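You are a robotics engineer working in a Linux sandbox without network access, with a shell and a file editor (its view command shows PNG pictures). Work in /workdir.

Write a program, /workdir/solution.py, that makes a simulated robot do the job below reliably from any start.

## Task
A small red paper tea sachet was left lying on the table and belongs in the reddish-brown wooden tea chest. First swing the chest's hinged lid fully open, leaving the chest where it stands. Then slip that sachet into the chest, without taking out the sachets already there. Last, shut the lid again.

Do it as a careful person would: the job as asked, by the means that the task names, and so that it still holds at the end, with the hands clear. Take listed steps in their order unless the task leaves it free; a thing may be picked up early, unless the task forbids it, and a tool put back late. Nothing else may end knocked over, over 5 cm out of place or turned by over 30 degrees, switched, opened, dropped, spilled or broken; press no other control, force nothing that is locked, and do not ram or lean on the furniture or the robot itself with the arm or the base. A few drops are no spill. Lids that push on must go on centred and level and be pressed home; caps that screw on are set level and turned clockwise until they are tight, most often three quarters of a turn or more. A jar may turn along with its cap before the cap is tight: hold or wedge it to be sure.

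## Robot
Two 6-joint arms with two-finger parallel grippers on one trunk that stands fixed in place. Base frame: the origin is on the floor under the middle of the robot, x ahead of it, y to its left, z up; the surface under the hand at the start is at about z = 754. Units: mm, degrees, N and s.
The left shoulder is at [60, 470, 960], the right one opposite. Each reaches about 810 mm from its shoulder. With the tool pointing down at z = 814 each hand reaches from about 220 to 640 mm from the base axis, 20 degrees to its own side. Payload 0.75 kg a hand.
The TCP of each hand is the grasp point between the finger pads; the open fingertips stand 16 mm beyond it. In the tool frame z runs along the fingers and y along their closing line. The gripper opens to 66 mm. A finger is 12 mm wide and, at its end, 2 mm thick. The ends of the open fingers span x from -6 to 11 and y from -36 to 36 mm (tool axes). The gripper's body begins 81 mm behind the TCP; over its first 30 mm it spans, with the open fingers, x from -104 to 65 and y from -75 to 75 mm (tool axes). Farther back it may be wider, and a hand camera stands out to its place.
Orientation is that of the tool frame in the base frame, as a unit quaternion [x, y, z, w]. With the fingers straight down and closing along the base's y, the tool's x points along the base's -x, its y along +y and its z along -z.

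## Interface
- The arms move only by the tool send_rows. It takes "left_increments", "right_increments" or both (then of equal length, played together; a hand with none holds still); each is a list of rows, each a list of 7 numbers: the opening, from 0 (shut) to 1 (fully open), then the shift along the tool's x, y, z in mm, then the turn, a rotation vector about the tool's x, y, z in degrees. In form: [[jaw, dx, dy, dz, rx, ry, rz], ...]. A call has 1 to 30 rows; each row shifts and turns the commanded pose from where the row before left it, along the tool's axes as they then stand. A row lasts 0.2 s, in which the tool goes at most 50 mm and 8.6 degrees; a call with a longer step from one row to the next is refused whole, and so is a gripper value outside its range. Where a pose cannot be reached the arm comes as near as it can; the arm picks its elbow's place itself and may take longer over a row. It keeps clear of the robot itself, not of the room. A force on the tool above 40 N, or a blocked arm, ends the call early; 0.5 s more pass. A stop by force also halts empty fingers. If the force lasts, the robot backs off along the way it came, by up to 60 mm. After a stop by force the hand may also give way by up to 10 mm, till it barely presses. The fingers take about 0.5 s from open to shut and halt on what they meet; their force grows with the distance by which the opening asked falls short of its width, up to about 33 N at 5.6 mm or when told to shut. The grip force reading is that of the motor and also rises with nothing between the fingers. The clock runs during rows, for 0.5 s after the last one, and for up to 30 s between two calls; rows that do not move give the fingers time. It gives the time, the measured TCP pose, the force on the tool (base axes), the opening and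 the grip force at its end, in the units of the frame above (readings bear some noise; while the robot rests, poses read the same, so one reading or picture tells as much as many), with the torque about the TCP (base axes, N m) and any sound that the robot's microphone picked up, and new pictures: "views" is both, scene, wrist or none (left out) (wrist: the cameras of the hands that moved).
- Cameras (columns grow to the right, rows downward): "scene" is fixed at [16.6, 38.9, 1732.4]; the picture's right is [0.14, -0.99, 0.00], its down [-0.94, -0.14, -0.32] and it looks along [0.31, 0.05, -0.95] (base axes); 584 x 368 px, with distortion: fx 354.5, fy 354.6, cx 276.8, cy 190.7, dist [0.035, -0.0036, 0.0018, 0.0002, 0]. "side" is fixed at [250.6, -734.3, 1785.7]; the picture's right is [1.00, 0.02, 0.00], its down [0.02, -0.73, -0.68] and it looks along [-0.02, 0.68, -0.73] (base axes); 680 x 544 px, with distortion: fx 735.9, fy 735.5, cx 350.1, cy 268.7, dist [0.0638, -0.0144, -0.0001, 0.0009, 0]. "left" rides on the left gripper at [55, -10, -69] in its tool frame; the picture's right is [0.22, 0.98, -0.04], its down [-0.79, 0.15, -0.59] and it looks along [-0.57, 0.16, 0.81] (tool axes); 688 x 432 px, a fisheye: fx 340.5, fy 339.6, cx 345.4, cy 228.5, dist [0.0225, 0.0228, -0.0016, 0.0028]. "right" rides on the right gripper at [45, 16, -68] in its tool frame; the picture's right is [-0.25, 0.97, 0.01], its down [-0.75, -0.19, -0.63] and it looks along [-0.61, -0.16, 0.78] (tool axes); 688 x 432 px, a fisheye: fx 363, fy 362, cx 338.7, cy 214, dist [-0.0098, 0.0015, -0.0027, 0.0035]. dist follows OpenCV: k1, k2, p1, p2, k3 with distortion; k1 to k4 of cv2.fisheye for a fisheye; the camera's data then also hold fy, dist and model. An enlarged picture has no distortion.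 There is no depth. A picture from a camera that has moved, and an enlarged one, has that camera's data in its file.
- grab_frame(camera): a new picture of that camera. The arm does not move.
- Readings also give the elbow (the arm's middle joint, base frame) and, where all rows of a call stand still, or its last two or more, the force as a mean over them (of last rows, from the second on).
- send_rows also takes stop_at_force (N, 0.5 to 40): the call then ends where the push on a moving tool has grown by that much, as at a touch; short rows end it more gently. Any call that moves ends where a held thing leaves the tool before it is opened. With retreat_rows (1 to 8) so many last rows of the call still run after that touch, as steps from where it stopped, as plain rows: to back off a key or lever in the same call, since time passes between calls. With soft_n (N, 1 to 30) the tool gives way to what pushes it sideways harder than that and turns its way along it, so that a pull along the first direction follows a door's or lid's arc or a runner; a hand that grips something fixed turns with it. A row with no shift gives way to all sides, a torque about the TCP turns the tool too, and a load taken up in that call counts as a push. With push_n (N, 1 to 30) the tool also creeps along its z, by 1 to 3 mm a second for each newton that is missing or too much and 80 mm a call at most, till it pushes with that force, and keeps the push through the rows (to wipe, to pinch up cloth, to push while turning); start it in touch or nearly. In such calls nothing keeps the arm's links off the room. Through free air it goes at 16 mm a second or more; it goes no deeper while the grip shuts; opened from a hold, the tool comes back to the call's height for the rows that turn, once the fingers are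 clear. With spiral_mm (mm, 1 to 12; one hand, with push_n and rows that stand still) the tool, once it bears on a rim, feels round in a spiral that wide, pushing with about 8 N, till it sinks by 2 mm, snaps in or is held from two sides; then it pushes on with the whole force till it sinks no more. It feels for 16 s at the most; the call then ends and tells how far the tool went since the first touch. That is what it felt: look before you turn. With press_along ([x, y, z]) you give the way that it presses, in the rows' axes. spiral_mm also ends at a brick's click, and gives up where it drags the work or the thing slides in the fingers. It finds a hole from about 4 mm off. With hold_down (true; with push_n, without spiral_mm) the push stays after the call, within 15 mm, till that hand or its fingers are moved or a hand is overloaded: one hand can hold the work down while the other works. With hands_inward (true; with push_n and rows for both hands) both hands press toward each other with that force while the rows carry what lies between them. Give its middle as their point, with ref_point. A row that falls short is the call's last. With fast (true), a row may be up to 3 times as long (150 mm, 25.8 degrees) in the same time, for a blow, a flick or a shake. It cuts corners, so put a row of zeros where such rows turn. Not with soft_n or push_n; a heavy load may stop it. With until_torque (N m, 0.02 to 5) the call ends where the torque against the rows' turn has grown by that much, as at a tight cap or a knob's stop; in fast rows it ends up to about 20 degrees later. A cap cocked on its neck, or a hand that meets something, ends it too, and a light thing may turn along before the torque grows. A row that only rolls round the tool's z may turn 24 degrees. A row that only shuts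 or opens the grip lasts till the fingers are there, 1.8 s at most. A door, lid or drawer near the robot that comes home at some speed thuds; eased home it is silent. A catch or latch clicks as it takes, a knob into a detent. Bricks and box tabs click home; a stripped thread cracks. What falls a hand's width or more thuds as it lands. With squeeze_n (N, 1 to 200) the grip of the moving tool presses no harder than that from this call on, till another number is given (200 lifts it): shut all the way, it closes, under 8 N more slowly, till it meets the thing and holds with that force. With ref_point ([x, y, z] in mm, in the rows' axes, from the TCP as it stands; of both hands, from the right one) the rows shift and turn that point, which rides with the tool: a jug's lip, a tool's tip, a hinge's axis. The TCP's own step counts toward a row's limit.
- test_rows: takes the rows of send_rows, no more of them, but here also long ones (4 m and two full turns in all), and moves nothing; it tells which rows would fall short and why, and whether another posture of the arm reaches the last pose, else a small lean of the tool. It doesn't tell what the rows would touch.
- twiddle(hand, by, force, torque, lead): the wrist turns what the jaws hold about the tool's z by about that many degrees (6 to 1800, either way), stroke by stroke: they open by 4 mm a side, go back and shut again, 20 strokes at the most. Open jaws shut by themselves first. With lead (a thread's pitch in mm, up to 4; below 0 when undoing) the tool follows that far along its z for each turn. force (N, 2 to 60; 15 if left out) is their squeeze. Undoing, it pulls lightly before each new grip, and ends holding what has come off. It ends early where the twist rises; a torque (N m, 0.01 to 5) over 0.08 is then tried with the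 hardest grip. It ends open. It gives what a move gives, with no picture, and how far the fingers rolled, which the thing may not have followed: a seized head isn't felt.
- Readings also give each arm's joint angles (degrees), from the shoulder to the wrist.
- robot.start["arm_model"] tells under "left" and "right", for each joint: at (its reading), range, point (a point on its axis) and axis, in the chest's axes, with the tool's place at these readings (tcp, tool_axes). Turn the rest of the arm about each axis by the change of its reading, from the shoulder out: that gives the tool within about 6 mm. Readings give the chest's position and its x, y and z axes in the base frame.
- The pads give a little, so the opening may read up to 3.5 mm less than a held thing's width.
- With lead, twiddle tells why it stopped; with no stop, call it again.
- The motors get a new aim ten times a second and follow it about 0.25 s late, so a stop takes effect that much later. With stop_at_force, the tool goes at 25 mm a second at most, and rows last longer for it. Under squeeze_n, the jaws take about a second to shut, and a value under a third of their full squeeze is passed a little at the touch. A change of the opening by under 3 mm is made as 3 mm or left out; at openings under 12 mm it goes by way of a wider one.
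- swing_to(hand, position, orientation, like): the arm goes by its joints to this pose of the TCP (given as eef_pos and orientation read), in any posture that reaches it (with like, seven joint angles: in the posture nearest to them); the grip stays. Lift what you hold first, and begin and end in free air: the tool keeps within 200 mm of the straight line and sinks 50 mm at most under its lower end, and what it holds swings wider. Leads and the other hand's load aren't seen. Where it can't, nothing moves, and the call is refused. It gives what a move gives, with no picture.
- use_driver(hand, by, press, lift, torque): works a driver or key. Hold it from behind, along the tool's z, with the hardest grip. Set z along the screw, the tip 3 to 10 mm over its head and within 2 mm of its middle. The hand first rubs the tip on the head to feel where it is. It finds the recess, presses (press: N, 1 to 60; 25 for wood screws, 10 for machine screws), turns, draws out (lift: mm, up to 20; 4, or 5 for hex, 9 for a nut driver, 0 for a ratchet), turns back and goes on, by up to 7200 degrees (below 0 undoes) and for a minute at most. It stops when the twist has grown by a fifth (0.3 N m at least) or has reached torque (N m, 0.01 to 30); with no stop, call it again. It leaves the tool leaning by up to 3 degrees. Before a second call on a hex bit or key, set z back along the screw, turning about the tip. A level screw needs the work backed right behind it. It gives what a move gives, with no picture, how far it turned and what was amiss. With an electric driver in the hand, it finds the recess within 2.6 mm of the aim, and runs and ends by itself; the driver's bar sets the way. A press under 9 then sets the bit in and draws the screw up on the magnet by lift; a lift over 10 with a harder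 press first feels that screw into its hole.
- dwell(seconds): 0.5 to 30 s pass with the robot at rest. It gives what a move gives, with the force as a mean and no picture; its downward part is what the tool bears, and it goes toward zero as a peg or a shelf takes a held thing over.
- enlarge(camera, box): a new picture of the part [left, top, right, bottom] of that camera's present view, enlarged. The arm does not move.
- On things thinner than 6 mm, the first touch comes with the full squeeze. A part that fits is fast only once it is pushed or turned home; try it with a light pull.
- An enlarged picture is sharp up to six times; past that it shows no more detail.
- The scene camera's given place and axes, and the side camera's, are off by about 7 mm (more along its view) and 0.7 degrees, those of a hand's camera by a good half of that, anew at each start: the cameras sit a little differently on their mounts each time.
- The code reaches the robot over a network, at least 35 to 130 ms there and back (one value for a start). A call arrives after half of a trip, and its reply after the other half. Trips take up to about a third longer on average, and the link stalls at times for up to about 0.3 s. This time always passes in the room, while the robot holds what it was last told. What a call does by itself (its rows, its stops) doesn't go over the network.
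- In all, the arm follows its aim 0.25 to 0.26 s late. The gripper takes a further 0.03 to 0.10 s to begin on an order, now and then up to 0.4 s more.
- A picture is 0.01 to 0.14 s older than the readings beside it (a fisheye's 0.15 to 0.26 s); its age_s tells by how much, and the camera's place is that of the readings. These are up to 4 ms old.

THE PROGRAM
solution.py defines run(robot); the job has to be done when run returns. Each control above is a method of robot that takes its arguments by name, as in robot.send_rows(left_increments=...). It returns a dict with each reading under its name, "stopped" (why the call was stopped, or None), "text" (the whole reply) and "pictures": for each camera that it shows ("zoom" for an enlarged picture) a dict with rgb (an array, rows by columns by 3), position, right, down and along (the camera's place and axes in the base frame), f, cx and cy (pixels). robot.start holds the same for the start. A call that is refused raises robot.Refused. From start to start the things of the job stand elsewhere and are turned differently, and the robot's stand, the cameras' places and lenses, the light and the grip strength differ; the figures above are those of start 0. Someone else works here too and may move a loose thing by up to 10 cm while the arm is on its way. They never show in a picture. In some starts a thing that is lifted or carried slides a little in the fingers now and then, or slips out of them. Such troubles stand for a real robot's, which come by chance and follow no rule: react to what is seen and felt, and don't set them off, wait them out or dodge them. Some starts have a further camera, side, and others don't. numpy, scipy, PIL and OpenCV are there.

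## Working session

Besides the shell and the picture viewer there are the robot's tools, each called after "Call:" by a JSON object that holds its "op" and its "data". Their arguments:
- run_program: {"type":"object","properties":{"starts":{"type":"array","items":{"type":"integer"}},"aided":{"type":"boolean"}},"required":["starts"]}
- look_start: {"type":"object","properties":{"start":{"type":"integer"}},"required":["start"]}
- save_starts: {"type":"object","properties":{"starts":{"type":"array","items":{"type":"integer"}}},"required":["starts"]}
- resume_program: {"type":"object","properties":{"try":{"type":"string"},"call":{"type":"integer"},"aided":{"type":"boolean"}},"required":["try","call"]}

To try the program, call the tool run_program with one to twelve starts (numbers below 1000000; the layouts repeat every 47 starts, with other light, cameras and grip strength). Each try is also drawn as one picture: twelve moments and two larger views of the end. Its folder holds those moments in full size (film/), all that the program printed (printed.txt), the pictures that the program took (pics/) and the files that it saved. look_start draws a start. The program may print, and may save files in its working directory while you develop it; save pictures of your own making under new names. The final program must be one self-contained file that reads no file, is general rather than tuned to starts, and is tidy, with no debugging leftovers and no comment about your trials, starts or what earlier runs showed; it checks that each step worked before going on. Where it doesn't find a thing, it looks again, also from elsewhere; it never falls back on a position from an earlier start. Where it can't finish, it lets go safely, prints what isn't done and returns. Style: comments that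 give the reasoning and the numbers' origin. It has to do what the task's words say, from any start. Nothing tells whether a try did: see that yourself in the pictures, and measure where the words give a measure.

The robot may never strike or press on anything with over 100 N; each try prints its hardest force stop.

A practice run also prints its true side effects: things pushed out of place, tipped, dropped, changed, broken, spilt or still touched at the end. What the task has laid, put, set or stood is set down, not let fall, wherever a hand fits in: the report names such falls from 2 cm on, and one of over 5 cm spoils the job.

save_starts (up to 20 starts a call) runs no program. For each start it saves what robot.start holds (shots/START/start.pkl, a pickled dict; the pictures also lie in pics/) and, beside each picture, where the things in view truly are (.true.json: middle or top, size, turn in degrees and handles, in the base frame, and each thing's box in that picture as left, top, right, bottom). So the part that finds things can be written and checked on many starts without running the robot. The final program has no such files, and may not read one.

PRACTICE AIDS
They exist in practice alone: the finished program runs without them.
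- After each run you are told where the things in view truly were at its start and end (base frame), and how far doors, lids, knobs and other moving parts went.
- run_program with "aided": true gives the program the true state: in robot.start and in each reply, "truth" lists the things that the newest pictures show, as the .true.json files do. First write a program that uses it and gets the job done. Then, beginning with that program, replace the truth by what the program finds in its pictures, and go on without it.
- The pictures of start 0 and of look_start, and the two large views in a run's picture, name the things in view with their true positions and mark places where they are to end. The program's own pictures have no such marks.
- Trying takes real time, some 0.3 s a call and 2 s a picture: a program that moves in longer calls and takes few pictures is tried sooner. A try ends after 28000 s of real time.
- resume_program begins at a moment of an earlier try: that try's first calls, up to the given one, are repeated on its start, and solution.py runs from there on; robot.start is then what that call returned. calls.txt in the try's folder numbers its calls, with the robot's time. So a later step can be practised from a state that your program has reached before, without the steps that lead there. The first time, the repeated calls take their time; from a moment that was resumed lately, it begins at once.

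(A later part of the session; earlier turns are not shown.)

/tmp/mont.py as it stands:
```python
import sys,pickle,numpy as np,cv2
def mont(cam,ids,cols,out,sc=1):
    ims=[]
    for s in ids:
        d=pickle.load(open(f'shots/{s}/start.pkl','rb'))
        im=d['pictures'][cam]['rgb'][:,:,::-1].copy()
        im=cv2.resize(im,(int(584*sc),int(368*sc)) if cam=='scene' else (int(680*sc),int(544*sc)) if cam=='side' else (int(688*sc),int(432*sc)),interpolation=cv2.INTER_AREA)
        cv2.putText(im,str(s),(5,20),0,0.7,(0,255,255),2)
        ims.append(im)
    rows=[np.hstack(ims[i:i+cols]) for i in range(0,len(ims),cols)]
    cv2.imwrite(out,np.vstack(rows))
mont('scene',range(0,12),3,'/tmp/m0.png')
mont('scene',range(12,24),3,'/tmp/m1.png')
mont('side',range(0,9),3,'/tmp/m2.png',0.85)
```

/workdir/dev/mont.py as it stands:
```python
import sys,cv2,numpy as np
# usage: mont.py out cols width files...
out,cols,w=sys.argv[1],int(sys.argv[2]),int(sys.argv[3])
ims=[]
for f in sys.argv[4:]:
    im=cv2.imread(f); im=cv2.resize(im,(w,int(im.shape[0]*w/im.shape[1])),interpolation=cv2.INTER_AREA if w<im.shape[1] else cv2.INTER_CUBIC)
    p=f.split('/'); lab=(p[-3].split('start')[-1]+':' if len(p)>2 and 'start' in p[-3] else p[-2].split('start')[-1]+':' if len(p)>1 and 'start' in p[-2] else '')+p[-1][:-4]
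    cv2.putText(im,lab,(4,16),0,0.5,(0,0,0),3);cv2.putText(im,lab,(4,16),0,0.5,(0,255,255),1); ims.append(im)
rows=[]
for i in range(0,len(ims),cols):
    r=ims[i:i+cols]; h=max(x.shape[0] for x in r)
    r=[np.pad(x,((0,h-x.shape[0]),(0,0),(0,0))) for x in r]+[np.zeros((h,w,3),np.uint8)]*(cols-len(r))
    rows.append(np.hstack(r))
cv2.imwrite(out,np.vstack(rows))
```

```bash
cd /workdir && dev/sm 030 2>&1 | head -60; grep -v '^ *true\|^TRUE' runs/030_start8/printed.txt | head -20; ls runs/030_start8
```

```text
2: SC0 <0> k g14 <45> <74> <92> SC92 SC92 pick:r5 slid pick:r12 a-0.0 H88 H74 H81 H87 low11 SC92 in29/2 SC92 <92> k g13 <44> <0> SC0 | sh 0.67 0.89 l.79 l.78 l.81 r.79 t 200 [1. -6. 0. 0.] lid -0.0 sachet [458.0, -52.0, 774.0] -83.0 35 61.0
6: SC7 <10> k g11 <48> <77> <92> SC92 SC92 pick:r28 slid pick:r27 a-0.2 H92 H81 H77 H62 low13 SC91 in31/2 SC92 <92> k g13 <45> <0> SC2 | sh 0.61 0.84 l.81 r.8 t 208 [3. -2. 0. 0.] lid -0.0 sachet [459.0, 7.0, 782.0] 95.0 35 59.0
8: SC9 <13> k g13 <48> <78> <92> SC92 SC92 pick:l25 !!the sachet is no longer where it was!! SC91 pick:l31 a-0.5 H93 H87 H84 H63 low15 SC91 in20/3 SC91 <92> k g13 <45> <3> SC4 <4> <2> SC5 <3> <2> SC4 <3> <3> SC5 <1> <0> SC5 | sh 0.67 0.03 l.83 r.83 t 264 [-7. -4. 0. -1.7] lid 3.2 sachet [442.0, 211.0, 787.0] -91.0 0 58.0
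12: SC14 <17> k g11 <43> <79> <92> SC93 SC93 pick:r20 a-0.5 H83 H82 H82 H54 low11 SC93 in28/0 SC93 <92> k g10 <40> <0> SC0 | sh 0.61 0.91 l.84 r.83 t 184 [18. -4. 0. 1.7] lid -0.0 sachet [549.0, -77.0, 787.0] -96.0 36 65.0
17: SC2 <0> k g14 <47> <75> <92> SC92 SC92 pick:l20 !!the sachet is no longer where it was!! SC92 pick:l37 a-0.0 H89 H84 H74 H74 low12 SC92 in38/1 SC92 <92> k g13 <46> <0> SC4 | sh 0.55 0.03 l.82 r.86 t 203 [-4. -2. 0. -0.6] lid -0.0 sachet [424.0, 113.0, 774.0] 86.0 34 58.0
21: SC16 <15> <15> k g13 <44> <76> <92> SC91 SC92 pick:r17 !!the sachet is no longer where it was!! SC92 pick:r24 a0.7 H93 H82 H84 H55 low9 SC92 in25/1 SC92 <92> k g11 <46> <0> SC1 | sh 0.54 0.01 l.82 r.82 t 218 [3. -1. 0. -1.8] lid -0.0 sachet [589.0, -84.0, 786.0] -67.0 35 62.0
22: SC7 <13> k g13 <46> <75> <92> SC92 SC92 pick:r22 a-0.3 H85 H86 H84 H72 low11 SC92 in27/2 SC92 <92> k g13 <45> <0> SC8 | sh 0.63 0.9 l.86 r.77 r.72 r.79 t 194 [5. -6. 0. -2.4] lid -0.0 sachet [515.0, 14.0, 772.0] 101.0 35 59.0
25: SC7 <0> k g14 <46> <75> <92> SC91 SC91 pick:l0 slid pick:l11 a-0.1 H82 H80 H85 H70 low16 SC91 in35/2 SC91 <92> k g14 <45> <0> SC7 | sh 0.65 0.87 l.85 r.84 t 204 [-5. -3. 0. 0.5] lid -0.0 sachet [460.0, 57.0, 775.0] 66.0 35 59.0
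26: SC2 <0> k g11 <48> STOP(row 3: the arm can't take that pose from this posture; short by 21.0) STOP(row 1: the arm can't take that pose from this posture; short by 25.0) STOP(row 2: the arm can't take that pose from this posture; short by 4.0) !!the helper's fingers did not come to rest on the rim!! SC47 <49> <76> <92> SC91 SC91 pick:l9 a-0.6 H83 H84 H87 H65 low9 SC91 in27/1 SC91 <92> k g11 STOP(stopped in row 10 (left hand): the held thing left the ) <47> <0> SC3 | sh 0.57 0.8 l.87 r.72 r.71 r.8 t 221 [-2. 8. 0. 1.8] lid -0.0 sachet [472.0, 50.0, 774.0] -107.0 34 57.0
106: SC20(0.69) SC19(0.54) SC0(0.08) <17> k g13 <44> <77> <92> SC91 SC91 sa:scene(0.8) pick:r20 a0.1 H87 H78 H80 H82 low20 SC91 in38/2 SC91 <92> k g12 <43> <0> SC5 | sh 0.6 0.89 l.81 r.74 r.72 r.88 t 187 [5. -4. 0. 0.] lid -0.0 sachet [533.0, -70.0, 787.0] -98.0 36 65.0
150: SC10(0.67) SC46(0.46) SC9(0.31) <15> k g13 <46> <75> <92> SC92 SC92 pick:r7 a-0.8 H80 H76 H77 H72 low11 SC92 in34/1 SC92 <92> k g11 <45> <0> SC0(0.69) SC0(0.67) SC91(0.42) SC0(0.28) | sh 0.65 0.93 l.81 r.75 r.73 r.86 t 191 [-1. 0. 0. 0.6] lid -0.0 sachet [580.0, -55.0, 775.0] 104.0 36 62.0
Setback while trying to put the sachet into the chest: the sachet is no longer where it was
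Done: the sachet is in the chest and the lid is shut.
calls.txt
film
film.png
fit01_chest.jpg
fit02_chest.jpg
fit03_chest.jpg
fit04_chest.jpg
fit05_chest.jpg
fit06_chest.jpg
fit07_chest.jpg
fit08_chest.jpg
fit09_table.jpg
fit10_sachet.jpg
fit11_sachet.jpg
fit12_table.jpg
fit13_sachet.jpg
fit14_sachet.jpg
fit15_held.jpg
fit16_held.jpg
fit17_chest.jpg
fit18_held.jpg
fit19_chest.jpg
fit20_held.jpg
fit21_chest.jpg
fit22_chest.jpg
fit23_chest.jpg
fit24_chest.jpg
fit25_chest.jpg
fit26_chest.jpg
fit27_chest.jpg
fit28_chest.jpg
fit29_chest.jpg
fit30_chest.jpg
fit31_chest.jpg
fit32_chest.jpg
fit33_chest.jpg
fit34_chest.jpg
fit35_chest.jpg
log.txt
pics
printed.txt
sight01.pkl
sight02.pkl
sight03.pkl
sight04.pkl
sight05.pkl
sight06.pkl
sight07.pkl
sight08.pkl
sight09.pkl
sight10.pkl
sight11.pkl
sight12.pkl
sight13.pkl
sight14.pkl
sight15.pkl
sight16.pkl
sight17.pkl
sight18.pkl
sight19.pkl
sight20.pkl
sight21.pkl
sight22.pkl
sight23.pkl
sight24.pkl
sight25.pkl
solution.py
```

View /workdir/runs/030_start8/film.png

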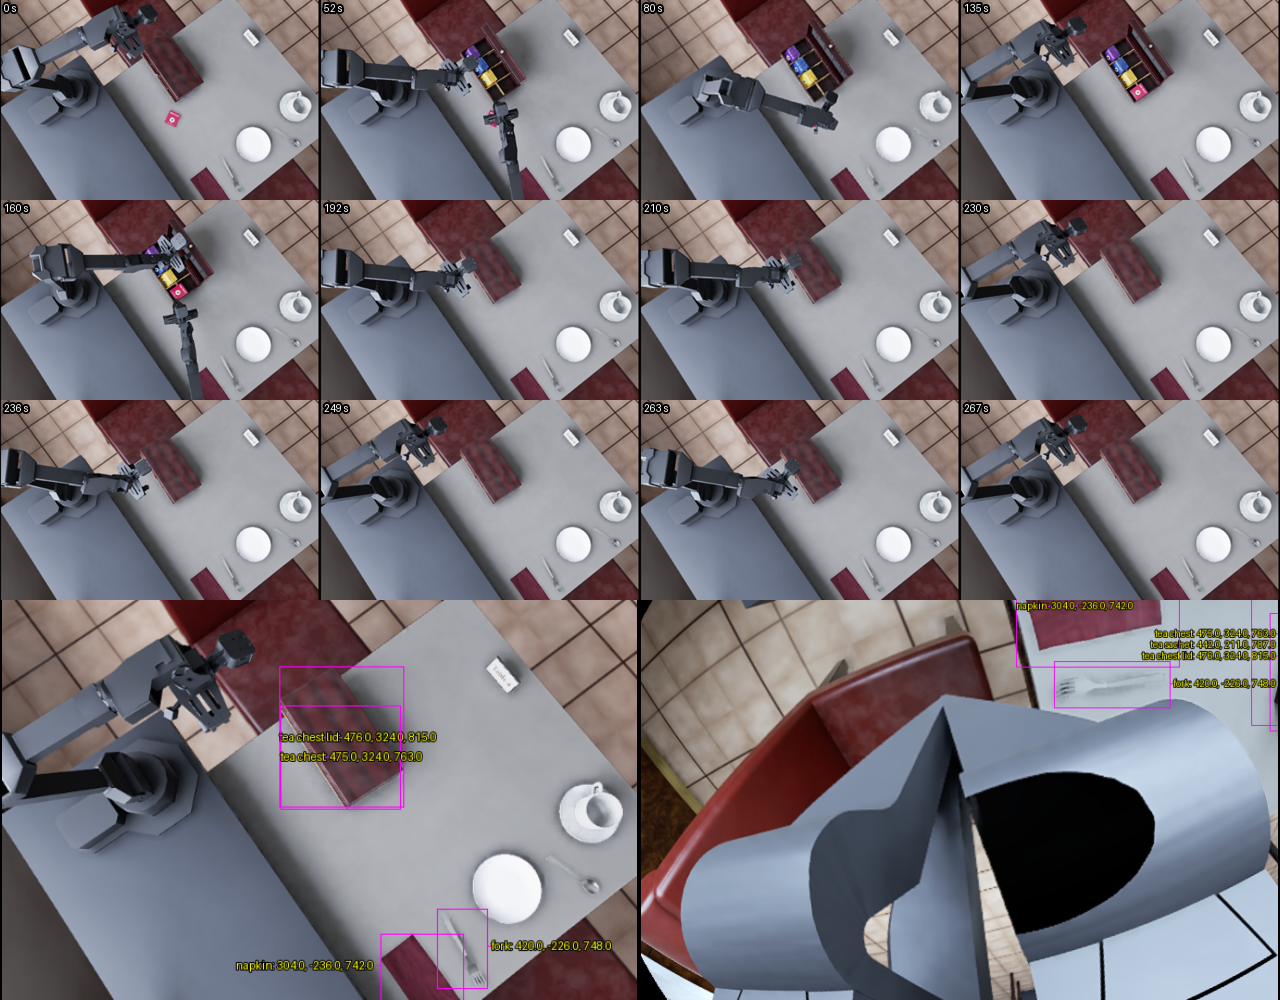

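```bash
cd /workdir && grep -n "astride" runs/030_start8/log.txt; awk '/astride/{f=1} f{print; n++} n>26{exit}' runs/030_start8/log.txt | cut -c1-260; python3 dev/putin.py 030; cat dev/putin.py | head -50; cd runs/030_start8 && python3 ../../dev/mont.py /tmp/m.jpg 3 520 fit17_chest.jpg fit18_held.jpg fit19_chest.jpg fit20_held.jpg fit21_chest.jpg fit22_chest.jpg
```

```text
109: astride -0.76 -0.47
 astride -0.76 -0.47
  grip 104.8 0 {'squeeze_n': 8} 55.2 6.8
  move l 106.0 [316.2 143.8 783.5] err [ 0.4  0.7 -1.6] [-0.2 -0.1  0.1] F [-2.5, 1.9, -9.4] op 55.2 q [ 52.  29. 108.  -1.  43.  78.]
   [fit15]
 HELD [17.2  0.8 15.6] [-2.7  0.5 -1.1 -0.5 -2.8 -1.8] 0.24 0.93 55.2
   TRUTH chest moved [-5.   0.   0.  -0.6] lid 92.0 sachet [296.0, 146.0, 760.0] -64.0 1 58.0
plan put_in left 23.59 (51, False, 0)
  move l 111.1 [360.2 319.8 890.4] err [-0.7 -0.7 -1.8] [-0.5  0.6  0. ] F [11.2, -9.7, -3.7] op 55.2 q [ 34.  -6. 139. -28.  29.  54.]
   [fit16]
 HELD [17.   0.9 15.3] [ 0.3  0.   0.3 -0.4  0.2 -0.1] 0.75 0.87 55.2
   TRUTH chest moved [-5.   0.   0.  -0.6] lid 92.0 sachet [340.0, 331.0, 859.0] -93.0 25 58.0
   [fit17]
  sight chest [-3.4 -1.6 -5.3] [ 0.1 -0.8 -0.4] angle 92.0 share 0.74
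  move l 115.2 [344.4 216.  866.2] err [ 1.1 -1.5  1.1] [ 0.4  0.1 -0.3] F [-4.3, 11.6, 4.1] op 55.2 q [ 61.   9. 137. -83.  39. 130.]
   [fit18]
 HELD [17.3  0.9 15.6] [-0.1 -0.2  0.1 -0.9 -0.5 -1.2] 0.75 0.84 55.2
   TRUTH chest moved [-5.   0.   0.  -0.6] lid 92.0 sachet [339.0, 228.0, 840.0] -91.0 47 58.0
   [fit19]
  sight chest [ 3.3 12.3  0.2] [-0.2  0.7  0.6] angle 92.0 share 0.67
  move l 119.4 [454.3 211.3 866.2] err [-1.1  1.5  0.5] [ 0.2  0.2 -0.4] F [-9.7, 8.2, 4.3] op 55.2 q [ 46.  19. 120. -84.  31. 117.]
  move l 121.4 [454.3 211.3 811.2] err [ 1.2 -1.1  1.9] [ 0.3 -0.5 -0.6] F [-5.7, 8.8, 7.8] op 55.2 q [ 47.  28. 120. -98.  32. 134.]
 placed [ 1.2 -1.1  1.9]
   [fit20]
 HELD [21.7  0.7 15.8] [-4.6 -0.1 -2.6 -1.  11.1  0.7] 0.11 0.63 55.2
   TRUTH chest moved [-5.   0.   0.  -0.6] lid 92.0 sachet [446.0, 212.0, 794.0] -90.0 13 58.0
 lowest 15.21
  grip 124.2 66.0 {} 66.0 0.0
030_start106 right 10.5 (58, False, 0) [-10.1 -0.6 -0.8] 0.63 [-0.3 -4.2 7.9] 0.66 lowest 20.18
030_start12 right 10.5 (58, False, 0) [3.7 3.8 3.8] 0.76 [-0.1 3.2 -2.9] 0.67 lowest 10.65
030_start150 right 1.09 (58, False, 0) [2.9 -2.1 2.1] 0.77 [-2.2 -4.5 -0.1] 0.72 lowest 11.35
030_start17 left 28.66 (58, False, 0) [0.9 1.1 -0.8] 0.69 [5.3 0.9 -3.1] 0.55 lowest 12.09
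030_start2 right 10.35 (58, False, 0) [3.2 0.3 0.3] 0.73 [-1.5 2.6 2.2] 0.78 lowest 10.97
030_start21 right 14.73 (51, False, 0) [0.5 0.6 0.6] 0.71 [1.7 1.1 -0.5] 0.72 lowest 8.87
030_start22 right 9.09 (58, False, 0) [2.2 -4.2 -0.4] 0.68 [-1. 2.4 -1.1] 0.76 lowest 11.18
030_start25 left 5.39 (58, False, 0) [2. -0.7 0.5] 0.77 [3.8 4.2 0.6] 0.65 lowest 16.14
030_start26 left 11.05 (58, False, 0) [-1.2 3.8 -0.6] 0.67 [1.1 1.3 1.2] 0.67 lowest 8.85
030_start6 right 10.5 (58, False, 0) [1.6 1.4 1.2] 0.67 [-1.5 5. 0.7] 0.63 lowest 13.17
030_start8 left 23.59 (51, False, 0) [-3.4 -1.6 -5.3] 0.74 [3.3 12.3 0.2] 0.67 lowest 15.21
import sys,glob,re
for r in sys.argv[1:]:
  for d in sorted(glob.glob('/workdir/runs/%03d_start*'%int(r))):
    on=0;o=[]
    for l in open(d+'/log.txt'):
        l=re.sub(r'\[ +','[',re.sub(' +',' ',l.strip()))
        if l.startswith('plan put_in'): on=1; o.append(l[12:])
        elif on and l.startswith('sight chest'): o.append(l[12:].split(']')[0]+'] '+l.split()[-1])
        elif l.startswith('lowest'): on=0; o.append(l)
    print(d.split('/')[-1],*o)
```

View /tmp/m.jpg

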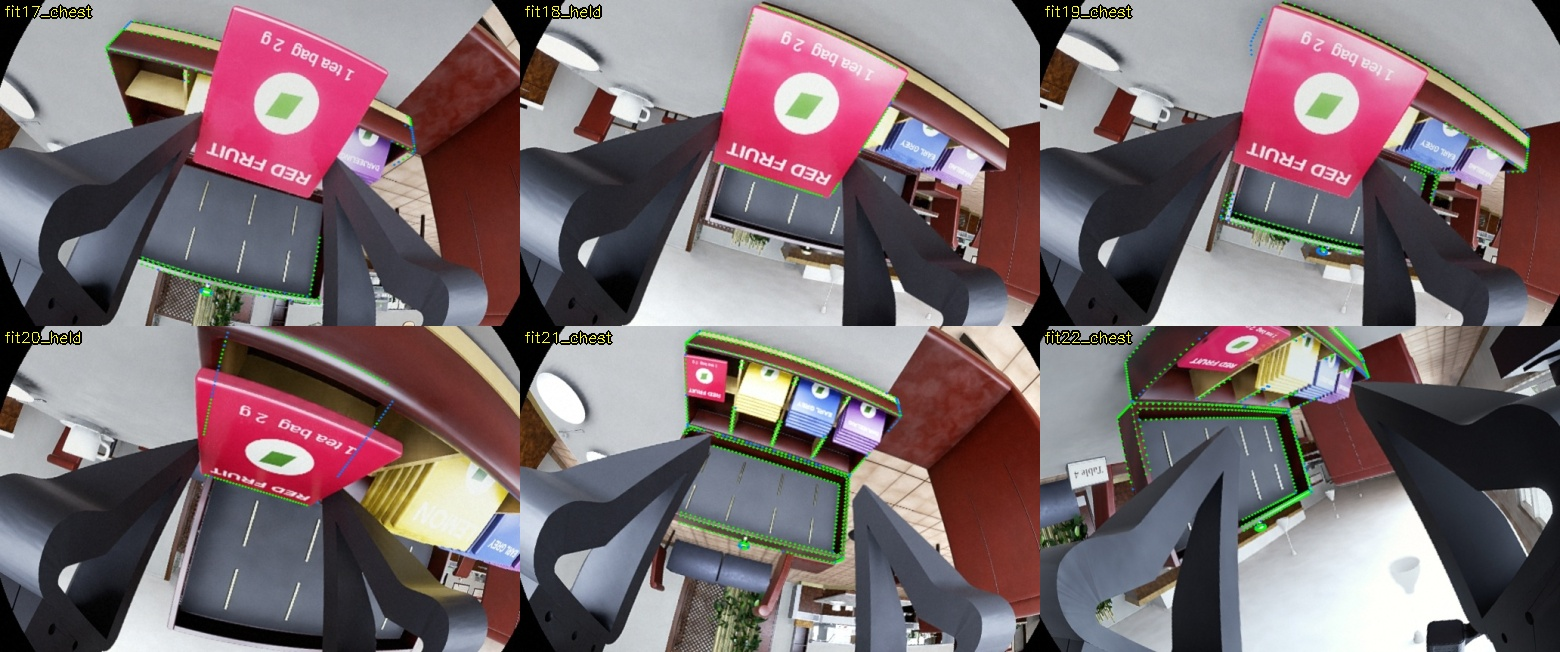

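```bash
cd /workdir && cat src/d_arm.py
```

```text
from c_models import *  #SRC
# ---------------------------------------------------------------------- arms

class Setback(Exception):
    """A step did not go as planned; the hands withdraw and the step is planned anew."""


def downward(yaw, pitch=0.0):
    """The tool pointing down with its camera looking along yaw, then swung forward by pitch."""
    return rot("z", yaw) @ rot("y", 180 - pitch)


def placing(R, tool_point, place):
    """The tool pose that puts a point of the tool frame at a place."""
    return pose(R, place - R @ tool_point)


def drawn_back(T, distance):
    return T @ pose(position=(0, 0, -distance))


class Arm:
    """One arm. Its methods take true poses, in the frame in which the things were found. How
    the readings differ from those is learnt from the pictures of the hand camera."""

    # Links and joint ranges as arm_model gives them (its third joint does not move).
    UPPER, CRANK, FORE, HAND = 305.9, 11.31, 300.0, 199.75
    LOW, HIGH = np.array([-175, -104, 2, -175, -105, -175]), np.array([175, 70, 178, 175, 126, 175])

    def __init__(self, robot, name):
        self.robot, self.name, self.reply = robot, name, robot.start
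        self.side = 1 if name == "left" else -1
        self.shoulder = np.add(robot.start["chest position"], (60, 470 * self.side, 0))
        self.command, self.jaw = self.read(), min(self.opening, JAWS)
        self.way = np.zeros(6)          # which way each joint last turned, -1 to 1
        # A Kalman filter's state and covariance: the offsets of the six joints, which add up to
        # the stated 2 to 6 degrees, and the shift that the fixed camera's error gives all things.
        self.estimate, self.covariance = np.zeros(9), np.diag([1, 1, 1.5, 2, 2, 2, 15, 15, 15]) ** 2
        self.errors = np.zeros(6), np.zeros(3), np.eye(3)   # in use: of joints, position, tool axes
        self.camera, self.camera_share = None, 0.0
        self.parked = False
        self.held = None                # the sachet between the fingers, in the tool frame

    @property
    def opening(self):
        return self.reply[self.name + "_opening"]

    @property
    def joints(self):
        return np.delete(self.reply[self.name + "_joint angles"], 2)

    def read(self):
        return pose(Rotation.from_quat(self.reply[self.name + "_orientation"]).as_matrix(),
                    self.reply[self.name + "_eef_pos"])

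    def tool(self):
        bias, offset, twist = self.errors
        return shifted(self.forward(self.posture(self.read(), self.joints) + bias) @ pose(twist), offset)

    def joints_for(self, T, near=None):
        """The joint readings at which the tool truly is at T."""
        bias, offset, twist = self.errors
        return self.posture(shifted(T @ pose(twist.T), -offset), near) - bias

    def learn(self, T):
        """Takes T as where the tool truly is. The joints' offsets carry over to other postures;
        what they leave unexplained is kept as well, but holds only nearby."""
        q = self.posture(self.read(), self.joints)
        H = np.column_stack([nudge(self.forward(q), self.forward(q + d)) for d in np.eye(6)] + [np.eye(6, 3)])
        news, P = nudge(self.forward(q), T) - H @ self.estimate, self.covariance
        spread = H @ P @ H.T + np.diag([3, 3, 3, 1, 1, 1]) ** 2
        spread *= max(1, news @ np.linalg.solve(spread, news) / 12)     # an odd look counts for less
        gain = P @ H.T @ np.linalg.inv(spread)
        self.estimate, self.covariance = self.estimate + gain @ news, P - gain @ H @ P
        expected = self.forward(q + self.estimate[:6])
        self.errors = self.estimate[:6], T[:3, 3] - expected[:3, 3], expected[:3, :3].T @ T[:3, :3]

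    def holds(self):
        """Whether the sachet is still there. The pads give by up to 3.5 mm and its width is
        known to a few more, but fingers that have lost it shut much further."""
        if self.held and not 2 * self.held.half[1] - 9 < self.opening:
            self.held = None
        return self.held is not None

    # ---- kinematics

    def forward(self, q):
        base = rot("z", -self.side * q[0])
        fore = base @ rot("y", q[1] + q[2])
        R = fore @ rot("z", -self.side * q[3]) @ rot("y", q[4]) @ rot("z", -self.side * q[5])
        return pose(R, self.shoulder + self.UPPER * (base @ rot("y", q[1] + self.CRANK))[:, 2]
                    + self.FORE * fore[:, 2] + self.HAND * R[:, 2])

    def wrist(self, T):
        return T[:3, 3] - self.HAND * T[:3, 2] - self.shoulder

    def posture(self, T, near=None):
        """Joint angles for T, elbow up; of the wrist's two ways, the one nearer to `near`."""
        w = self.wrist(T)
        d = np.linalg.norm(w)
        lean, above, below = np.degrees(np.arccos(np.clip(
            [w[2] / d, (self.UPPER ** 2 + d * d - self.FORE ** 2) / (2 * self.UPPER * d),
             (self.FORE ** 2 + d * d - self.UPPER ** 2) / (2 * self.FORE * d)], -1, 1)))
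        R = (rot("z", heading(w)) @ rot("y", lean + below)).T @ T[:3, :3]
        roll = 0 if near is None else -self.side * near[3]
        roll += wrap(heading(R[:, 2]) - roll, 180)
        R = rot("z", -roll) @ R
        return np.array([-self.side * heading(w), lean - above - self.CRANK, above + below + self.CRANK,
                         -self.side * roll, heading(R[[2, 0], 2]), -self.side * heading(R[1, [1, 0]])])

    def ease(self, T, opening=JAWS, near=None):
        """How much room the arm has at T, in mm or degrees, whichever limit is nearest: reach,
        joint ranges, a straight wrist (where its two roll joints whirl) or the robot's plate.
        The last 20 mm of reach are left out: there friction alone reads as a 40 N force."""
        q, spare = self.joints_for(T, near), (3, 3, 3, 8, 3, 12)
        return min((586 - np.linalg.norm(self.wrist(T) - self.errors[1])) / 2,
                   *(q - self.LOW - spare), *(self.HIGH - spare - q), 2 * (abs(q[4]) - 8),
                   box_distance(apply(self.forward(q), hand_outline(opening)), *PLATFORM).min())

    def ease_along(self, poses, opening):
        """The least ease on a way through the poses, with the wrist winding on as it really will.
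        The approach to the first pose may be tighter, since it need not be exact."""
        at, q = (poses[0], None) if self.parked else (self.tool(), self.joints)
        least = np.inf
        for target in poses:
            steps = poses_between(at, target, 60, 10)
            for T in steps:
                before, q = q, self.joints_for(T, q)
                if before is not None and abs(q[5] - before[5]) > 180:      # through the wrist's stop
                    return -180
                least = min(least, self.ease(T, opening, q) + 5 * (target is poses[0] and T is not steps[-1]))
            at = target
        return least

    def within_reach(self, T):
        """T drawn level toward the shoulder, if need be, till the arm has some reach to spare."""
        w = self.wrist(T) - self.errors[1]
        return shifted(T, unit(w * (1, 1, 0)) * min(np.sqrt(565 ** 2 - w[2] ** 2) - np.hypot(*w[:2]), 0))

    def aloft(self, T):
        """T raised so far that a swing, which may sink by 50 mm, clears the open lid, and drawn
        toward the shoulder till it is within reach."""
        T = shifted(T, max(0, TABLE_Z + 290 - T[2, 3]) * UP)
        inward = -unit(self.wrist(T) * (1, 1, 0))
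        nearer = [shifted(T, inward * far) for far in range(0, 181, 20)]
        return max(nearer, key=lambda T: min(self.ease(T), 10))

    # ---- moving

    def _leading(self, q):
        """The command under which the joints come to rest at q. Friction makes each trail by an
        amount that depends on which way it turns (measured from the joint readings; the
        shoulder's grows with its lever)."""
        lever = np.hypot(*self.wrist(self.forward(q))[:2])
        rising = np.array([0.17, -0.1, 0.25, 0.1, 0.25, 0.2])
        falling = np.array([-0.14, -lever / 190, -0.85, -0.45, -0.35, -0.12])
        return self.forward(q + falling + (rising - falling) * (self.way + 1) / 2)

    def _send(self, rows, strict=True, **options):
        """A stop is a setback; so is falling short, if strict."""
        for first in range(0, len(rows), 30):
            options[self.name + "_increments"] = rows[first:first + 30]
            self.reply = self.robot.send_rows(**options)
            (self.reply["stopped"] or "out of reach" in self.reply["text"]) and log('STOP', self.reply["stopped"], [l for l in self.reply["text"].split("\n") if not l.startswith(("left_", "right_", "chest"))])  #DBG
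            # In both cases the robot goes on from where it got to.
            if self.reply["stopped"]:
                self.command = self.read()
                raise Setback(self.reply["stopped"])
            if "out of reach" in self.reply["text"]:
                self.command = self._leading(self.posture(self.read(), self.joints))
                if strict:
                    raise Setback("the arm fell short")
                return

    def move(self, *targets, step=25, jaw=None, strict=True):
        """Through the targets in straight lines, at most `step` mm a row."""
        self.jaw, self.parked = self.jaw if jaw is None else float(jaw), False
        at, q, rows = self.tool(), self.posture(self.read(), self.joints), []
        for target in targets:
            for T in poses_between(at, target, step):
                before, q = q, self.joints_for(T, q)
                self.way = np.clip(self.way + wrap(q - before) / 0.15, -1, 1)
                for command in poses_between(self.command, self._leading(q), 48, 8.4):  # a row's limits
                    row, self.command = inverse(self.command) @ command, command
                    rows.append([self.jaw / JAWS, *row[:3, 3].tolist(), *to_rotvec(row[:3, :3]).tolist()])
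            at = target
        self._send(rows, strict)
        log('  move', self.name[0], self.reply['clock'], at[:3, 3], 'err', self.tool()[:3, 3] - at[:3, 3], to_rotvec(at[:3, :3].T @ self.tool()[:3, :3]), 'F', self.reply[self.name + '_wrist_force'], 'op', self.opening, 'q', self.joints.round())  #DBG

    def grip(self, opening, **options):
        self.jaw = float(opening)
        self._send([[self.jaw / JAWS, 0, 0, 0, 0, 0, 0]] * 3, **options)
        log('  grip', self.reply['clock'], opening, options, self.opening, self.reply[self.name + '_grasp_force'])  #DBG

    def let_go(self, away):
        """Opens the jaws, takes them away and feels whether they are empty. A wide sachet that sits
        askew can stay wedged in them, to fall out later; the feeling also squares it up."""
        held, here = self.held, self.tool()
        for _ in range(3):
            self.held = None
            self.grip(JAWS)
            self.move(away, step=8)
            self.grip(40)
            self.held = held
            if not self.holds():
                return
            log('SETBACK wedged')  #DBG
            self.move(here, step=8)
        raise Setback("the sachet stayed in the open fingers")

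    def swing(self, T):
        """By the joints, through free air, so that the wrist never winds up against a stop."""
        self.errors = self.estimate[:6], self.estimate[6:], np.eye(3)
        q = self.joints_for(T)
        T = self.forward(q)
        self.reply = self.robot.swing_to(hand=self.name, position=T[:3, 3].tolist(),
                                         orientation=Rotation.from_matrix(T[:3, :3]).as_quat().tolist(),
                                         like=np.insert(q, 2, 0).tolist())
        self.command, self.parked = self.read() if self.reply["stopped"] else T, False
        log('  swing', self.name[0], self.reply['clock'], T[:3, 3], self.read()[:3, 3] - T[:3, 3], self.joints.round(), self.reply["stopped"])  #DBG
        if self.reply["stopped"]:
            raise Setback(self.reply["stopped"])

    def approach(self, first, *rest, jaw):
        """A move that need not be exact. A parked arm first swings to above the first pose."""
        if self.parked:
            self.swing(self.aloft(first))
        self.move(first, *rest, jaw=jaw, strict=False)

    def park(self):
        """Up and to its own side, out of the way of the other arm and of the fixed cameras."""
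        if not self.parked:
            self.move(self.aloft(self.tool()), step=40, strict=False)
            self.swing(pose(downward(0), (270, 450 * self.side, 1080)))
            self.parked = True

    # ---- seeing

    def look(self):
        """A picture of the hand camera, posed where that camera truly is. Its mount is some
        3 mm off the given place; the fingers, which it always shows, tell by how much."""
        self.reply = self.robot.dwell(seconds=0.5)      # pictures are up to 0.26 s old
        view = View(self.robot.grab_frame(camera=self.name)["pictures"][self.name])
        if self.camera_share < 0.8:
            given, fingers = inverse(self.read()) @ view.pose, finger_ticks(self.opening)
            x, share = Edges(view).fit(lambda x: apply(inverse(nudged(given, x)), fingers),
                                       np.zeros(6), [4, 4, 4, 0.4, 0.4, 0.4])
            log('  camera', self.name, x, share)  #DBG
            if share >= self.camera_share:
                self.camera, self.camera_share = nudged(given, x * (share > 0.5)), share
        view.pose = self.tool() @ self.camera
        return view

    def mask(self, view, held=None):
        """1 where the fingers, or a held sachet, hide the scene. The fisheye bends the fingers,
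        so they are drawn in short pieces."""
        pieces = [finger_outline(self.opening, side, (back, back + 8))
                  for side in (-1, 1) for back in range(0, 80, 8)]
        if held:
            pieces.append(apply(held.T, level_grid(np.zeros(3), 1, 0.5).reshape(-1, 3) * (held.half + 1)))
        mask = np.zeros(view.rgb.shape[:2], np.float32)
        for piece in pieces:
            pixels = np.clip(view.lens(apply(inverse(self.camera), piece)), -3000, 3000)
            cv2.fillConvexPoly(mask, cv2.convexHull(pixels.astype(np.int32)), 1)
        return cv2.dilate(mask, np.ones((7, 7)))

    def sight_chest(self, view, chest, angles, shift, turn):
        """Where the tool truly is, judged by the chest in its picture; the lid's angle; and the
        share borne out. The fit starts from each of the angles; shift and turn say how far off
        the tool may be."""
        edges, tool, found = Edges(view), self.tool(), []
        keep(self, view, chest, angles, shift, turn)  #DBG
        edges.hidden = self.mask(view, self.held)
        for angle in angles:
            # A lid that stands at its stop is a landmark itself.
            sigma = np.r_[np.ones(3) * shift, np.ones(3) * turn, 0.01 if angle >= Chest.OPEN else 2.0]
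            x = mean = np.r_[np.zeros(6), angle]
            for search in (True, False):    # the second round knows better which edges are hidden
                shape = chest.with_lid_at(x[6]).edges_from((nudged(tool, x) @ self.camera)[:3, 3])

                def model(x):
                    return apply(inverse(nudged(tool, x) @ self.camera) @ chest.T, shape(x[6]) * chest.scale)

                x = edges.fit(model, mean, sigma)[0] if search else edges.refine(model, x, mean, sigma)
            possible = -5 < x[6] < Chest.OPEN + 4
            worth = possible, edges.evidence(model, x) - 2 * np.sum((x / sigma)[:6] ** 2)
            found.append((worth, nudged(tool, x), x[6], edges.share(model, x) * possible))
            found[-1] += (model(x),)  #DBG
        best = max(found, key=lambda f: f[0]); show('chest', edges, best[4]); found = [best[:4]]  #DBG
        return max(found, key=lambda f: f[0])[1:]

    def sight_sachet(self, view, sachet, shift, turn):
        """Where the tool truly is, judged by the lying sachet, and the share borne out."""
        edges, tool = red_edges(view, sachet), self.tool()
        edges.hidden = self.mask(view)
        shape = apply(sachet.T, sachet.outline_from(view.pose[:3, 3]) * sachet.scale)
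        x, share = edges.fit(lambda x: apply(inverse(nudged(tool, x) @ self.camera), shape),
                             np.zeros(6), [shift] * 3 + [turn] * 3)
        show('sachet', edges, apply(inverse(nudged(tool, x) @ self.camera), shape))  #DBG
        return nudged(tool, x), share

    def check_held(self):
        """Checks that the sachet is in the fingers, and learns how it sits there now. The pads
        leave it free to slide along itself and to swing about the closing line, but little else.
        Close by, glare may bleach it, so edges of any colour count."""
        view = self.look()
        if not self.holds():
            raise Setback("the sachet is not in the fingers")
        edges, held = Edges(view), self.held
        edges.hidden = self.mask(view)
        pinch = pose(held.T[:3, :3], TIP - held.half * UP)
        shape = held.outline_from(self.camera[:3, 3]) * held.scale

        def moved(x):
            return pinch @ nudged(np.eye(4), x) @ inverse(pinch) @ held.T

        def model(x):
            return apply(inverse(self.camera) @ moved(x), shape)

        x, share = edges.fit(model, np.zeros(6), [5, 1, 1.2, 1.5, 7, 1.5])
        show('held', edges, model(x))  #DBG
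        log(' HELD', moved(x)[:3, 3], x, edges.share(model, 0 * x), share, self.opening); tell(self)  #DBG
        if share > max(0.6, edges.share(model, 0 * x) + 0.15):
            self.held = Sachet(moved(x), held.scale)
```

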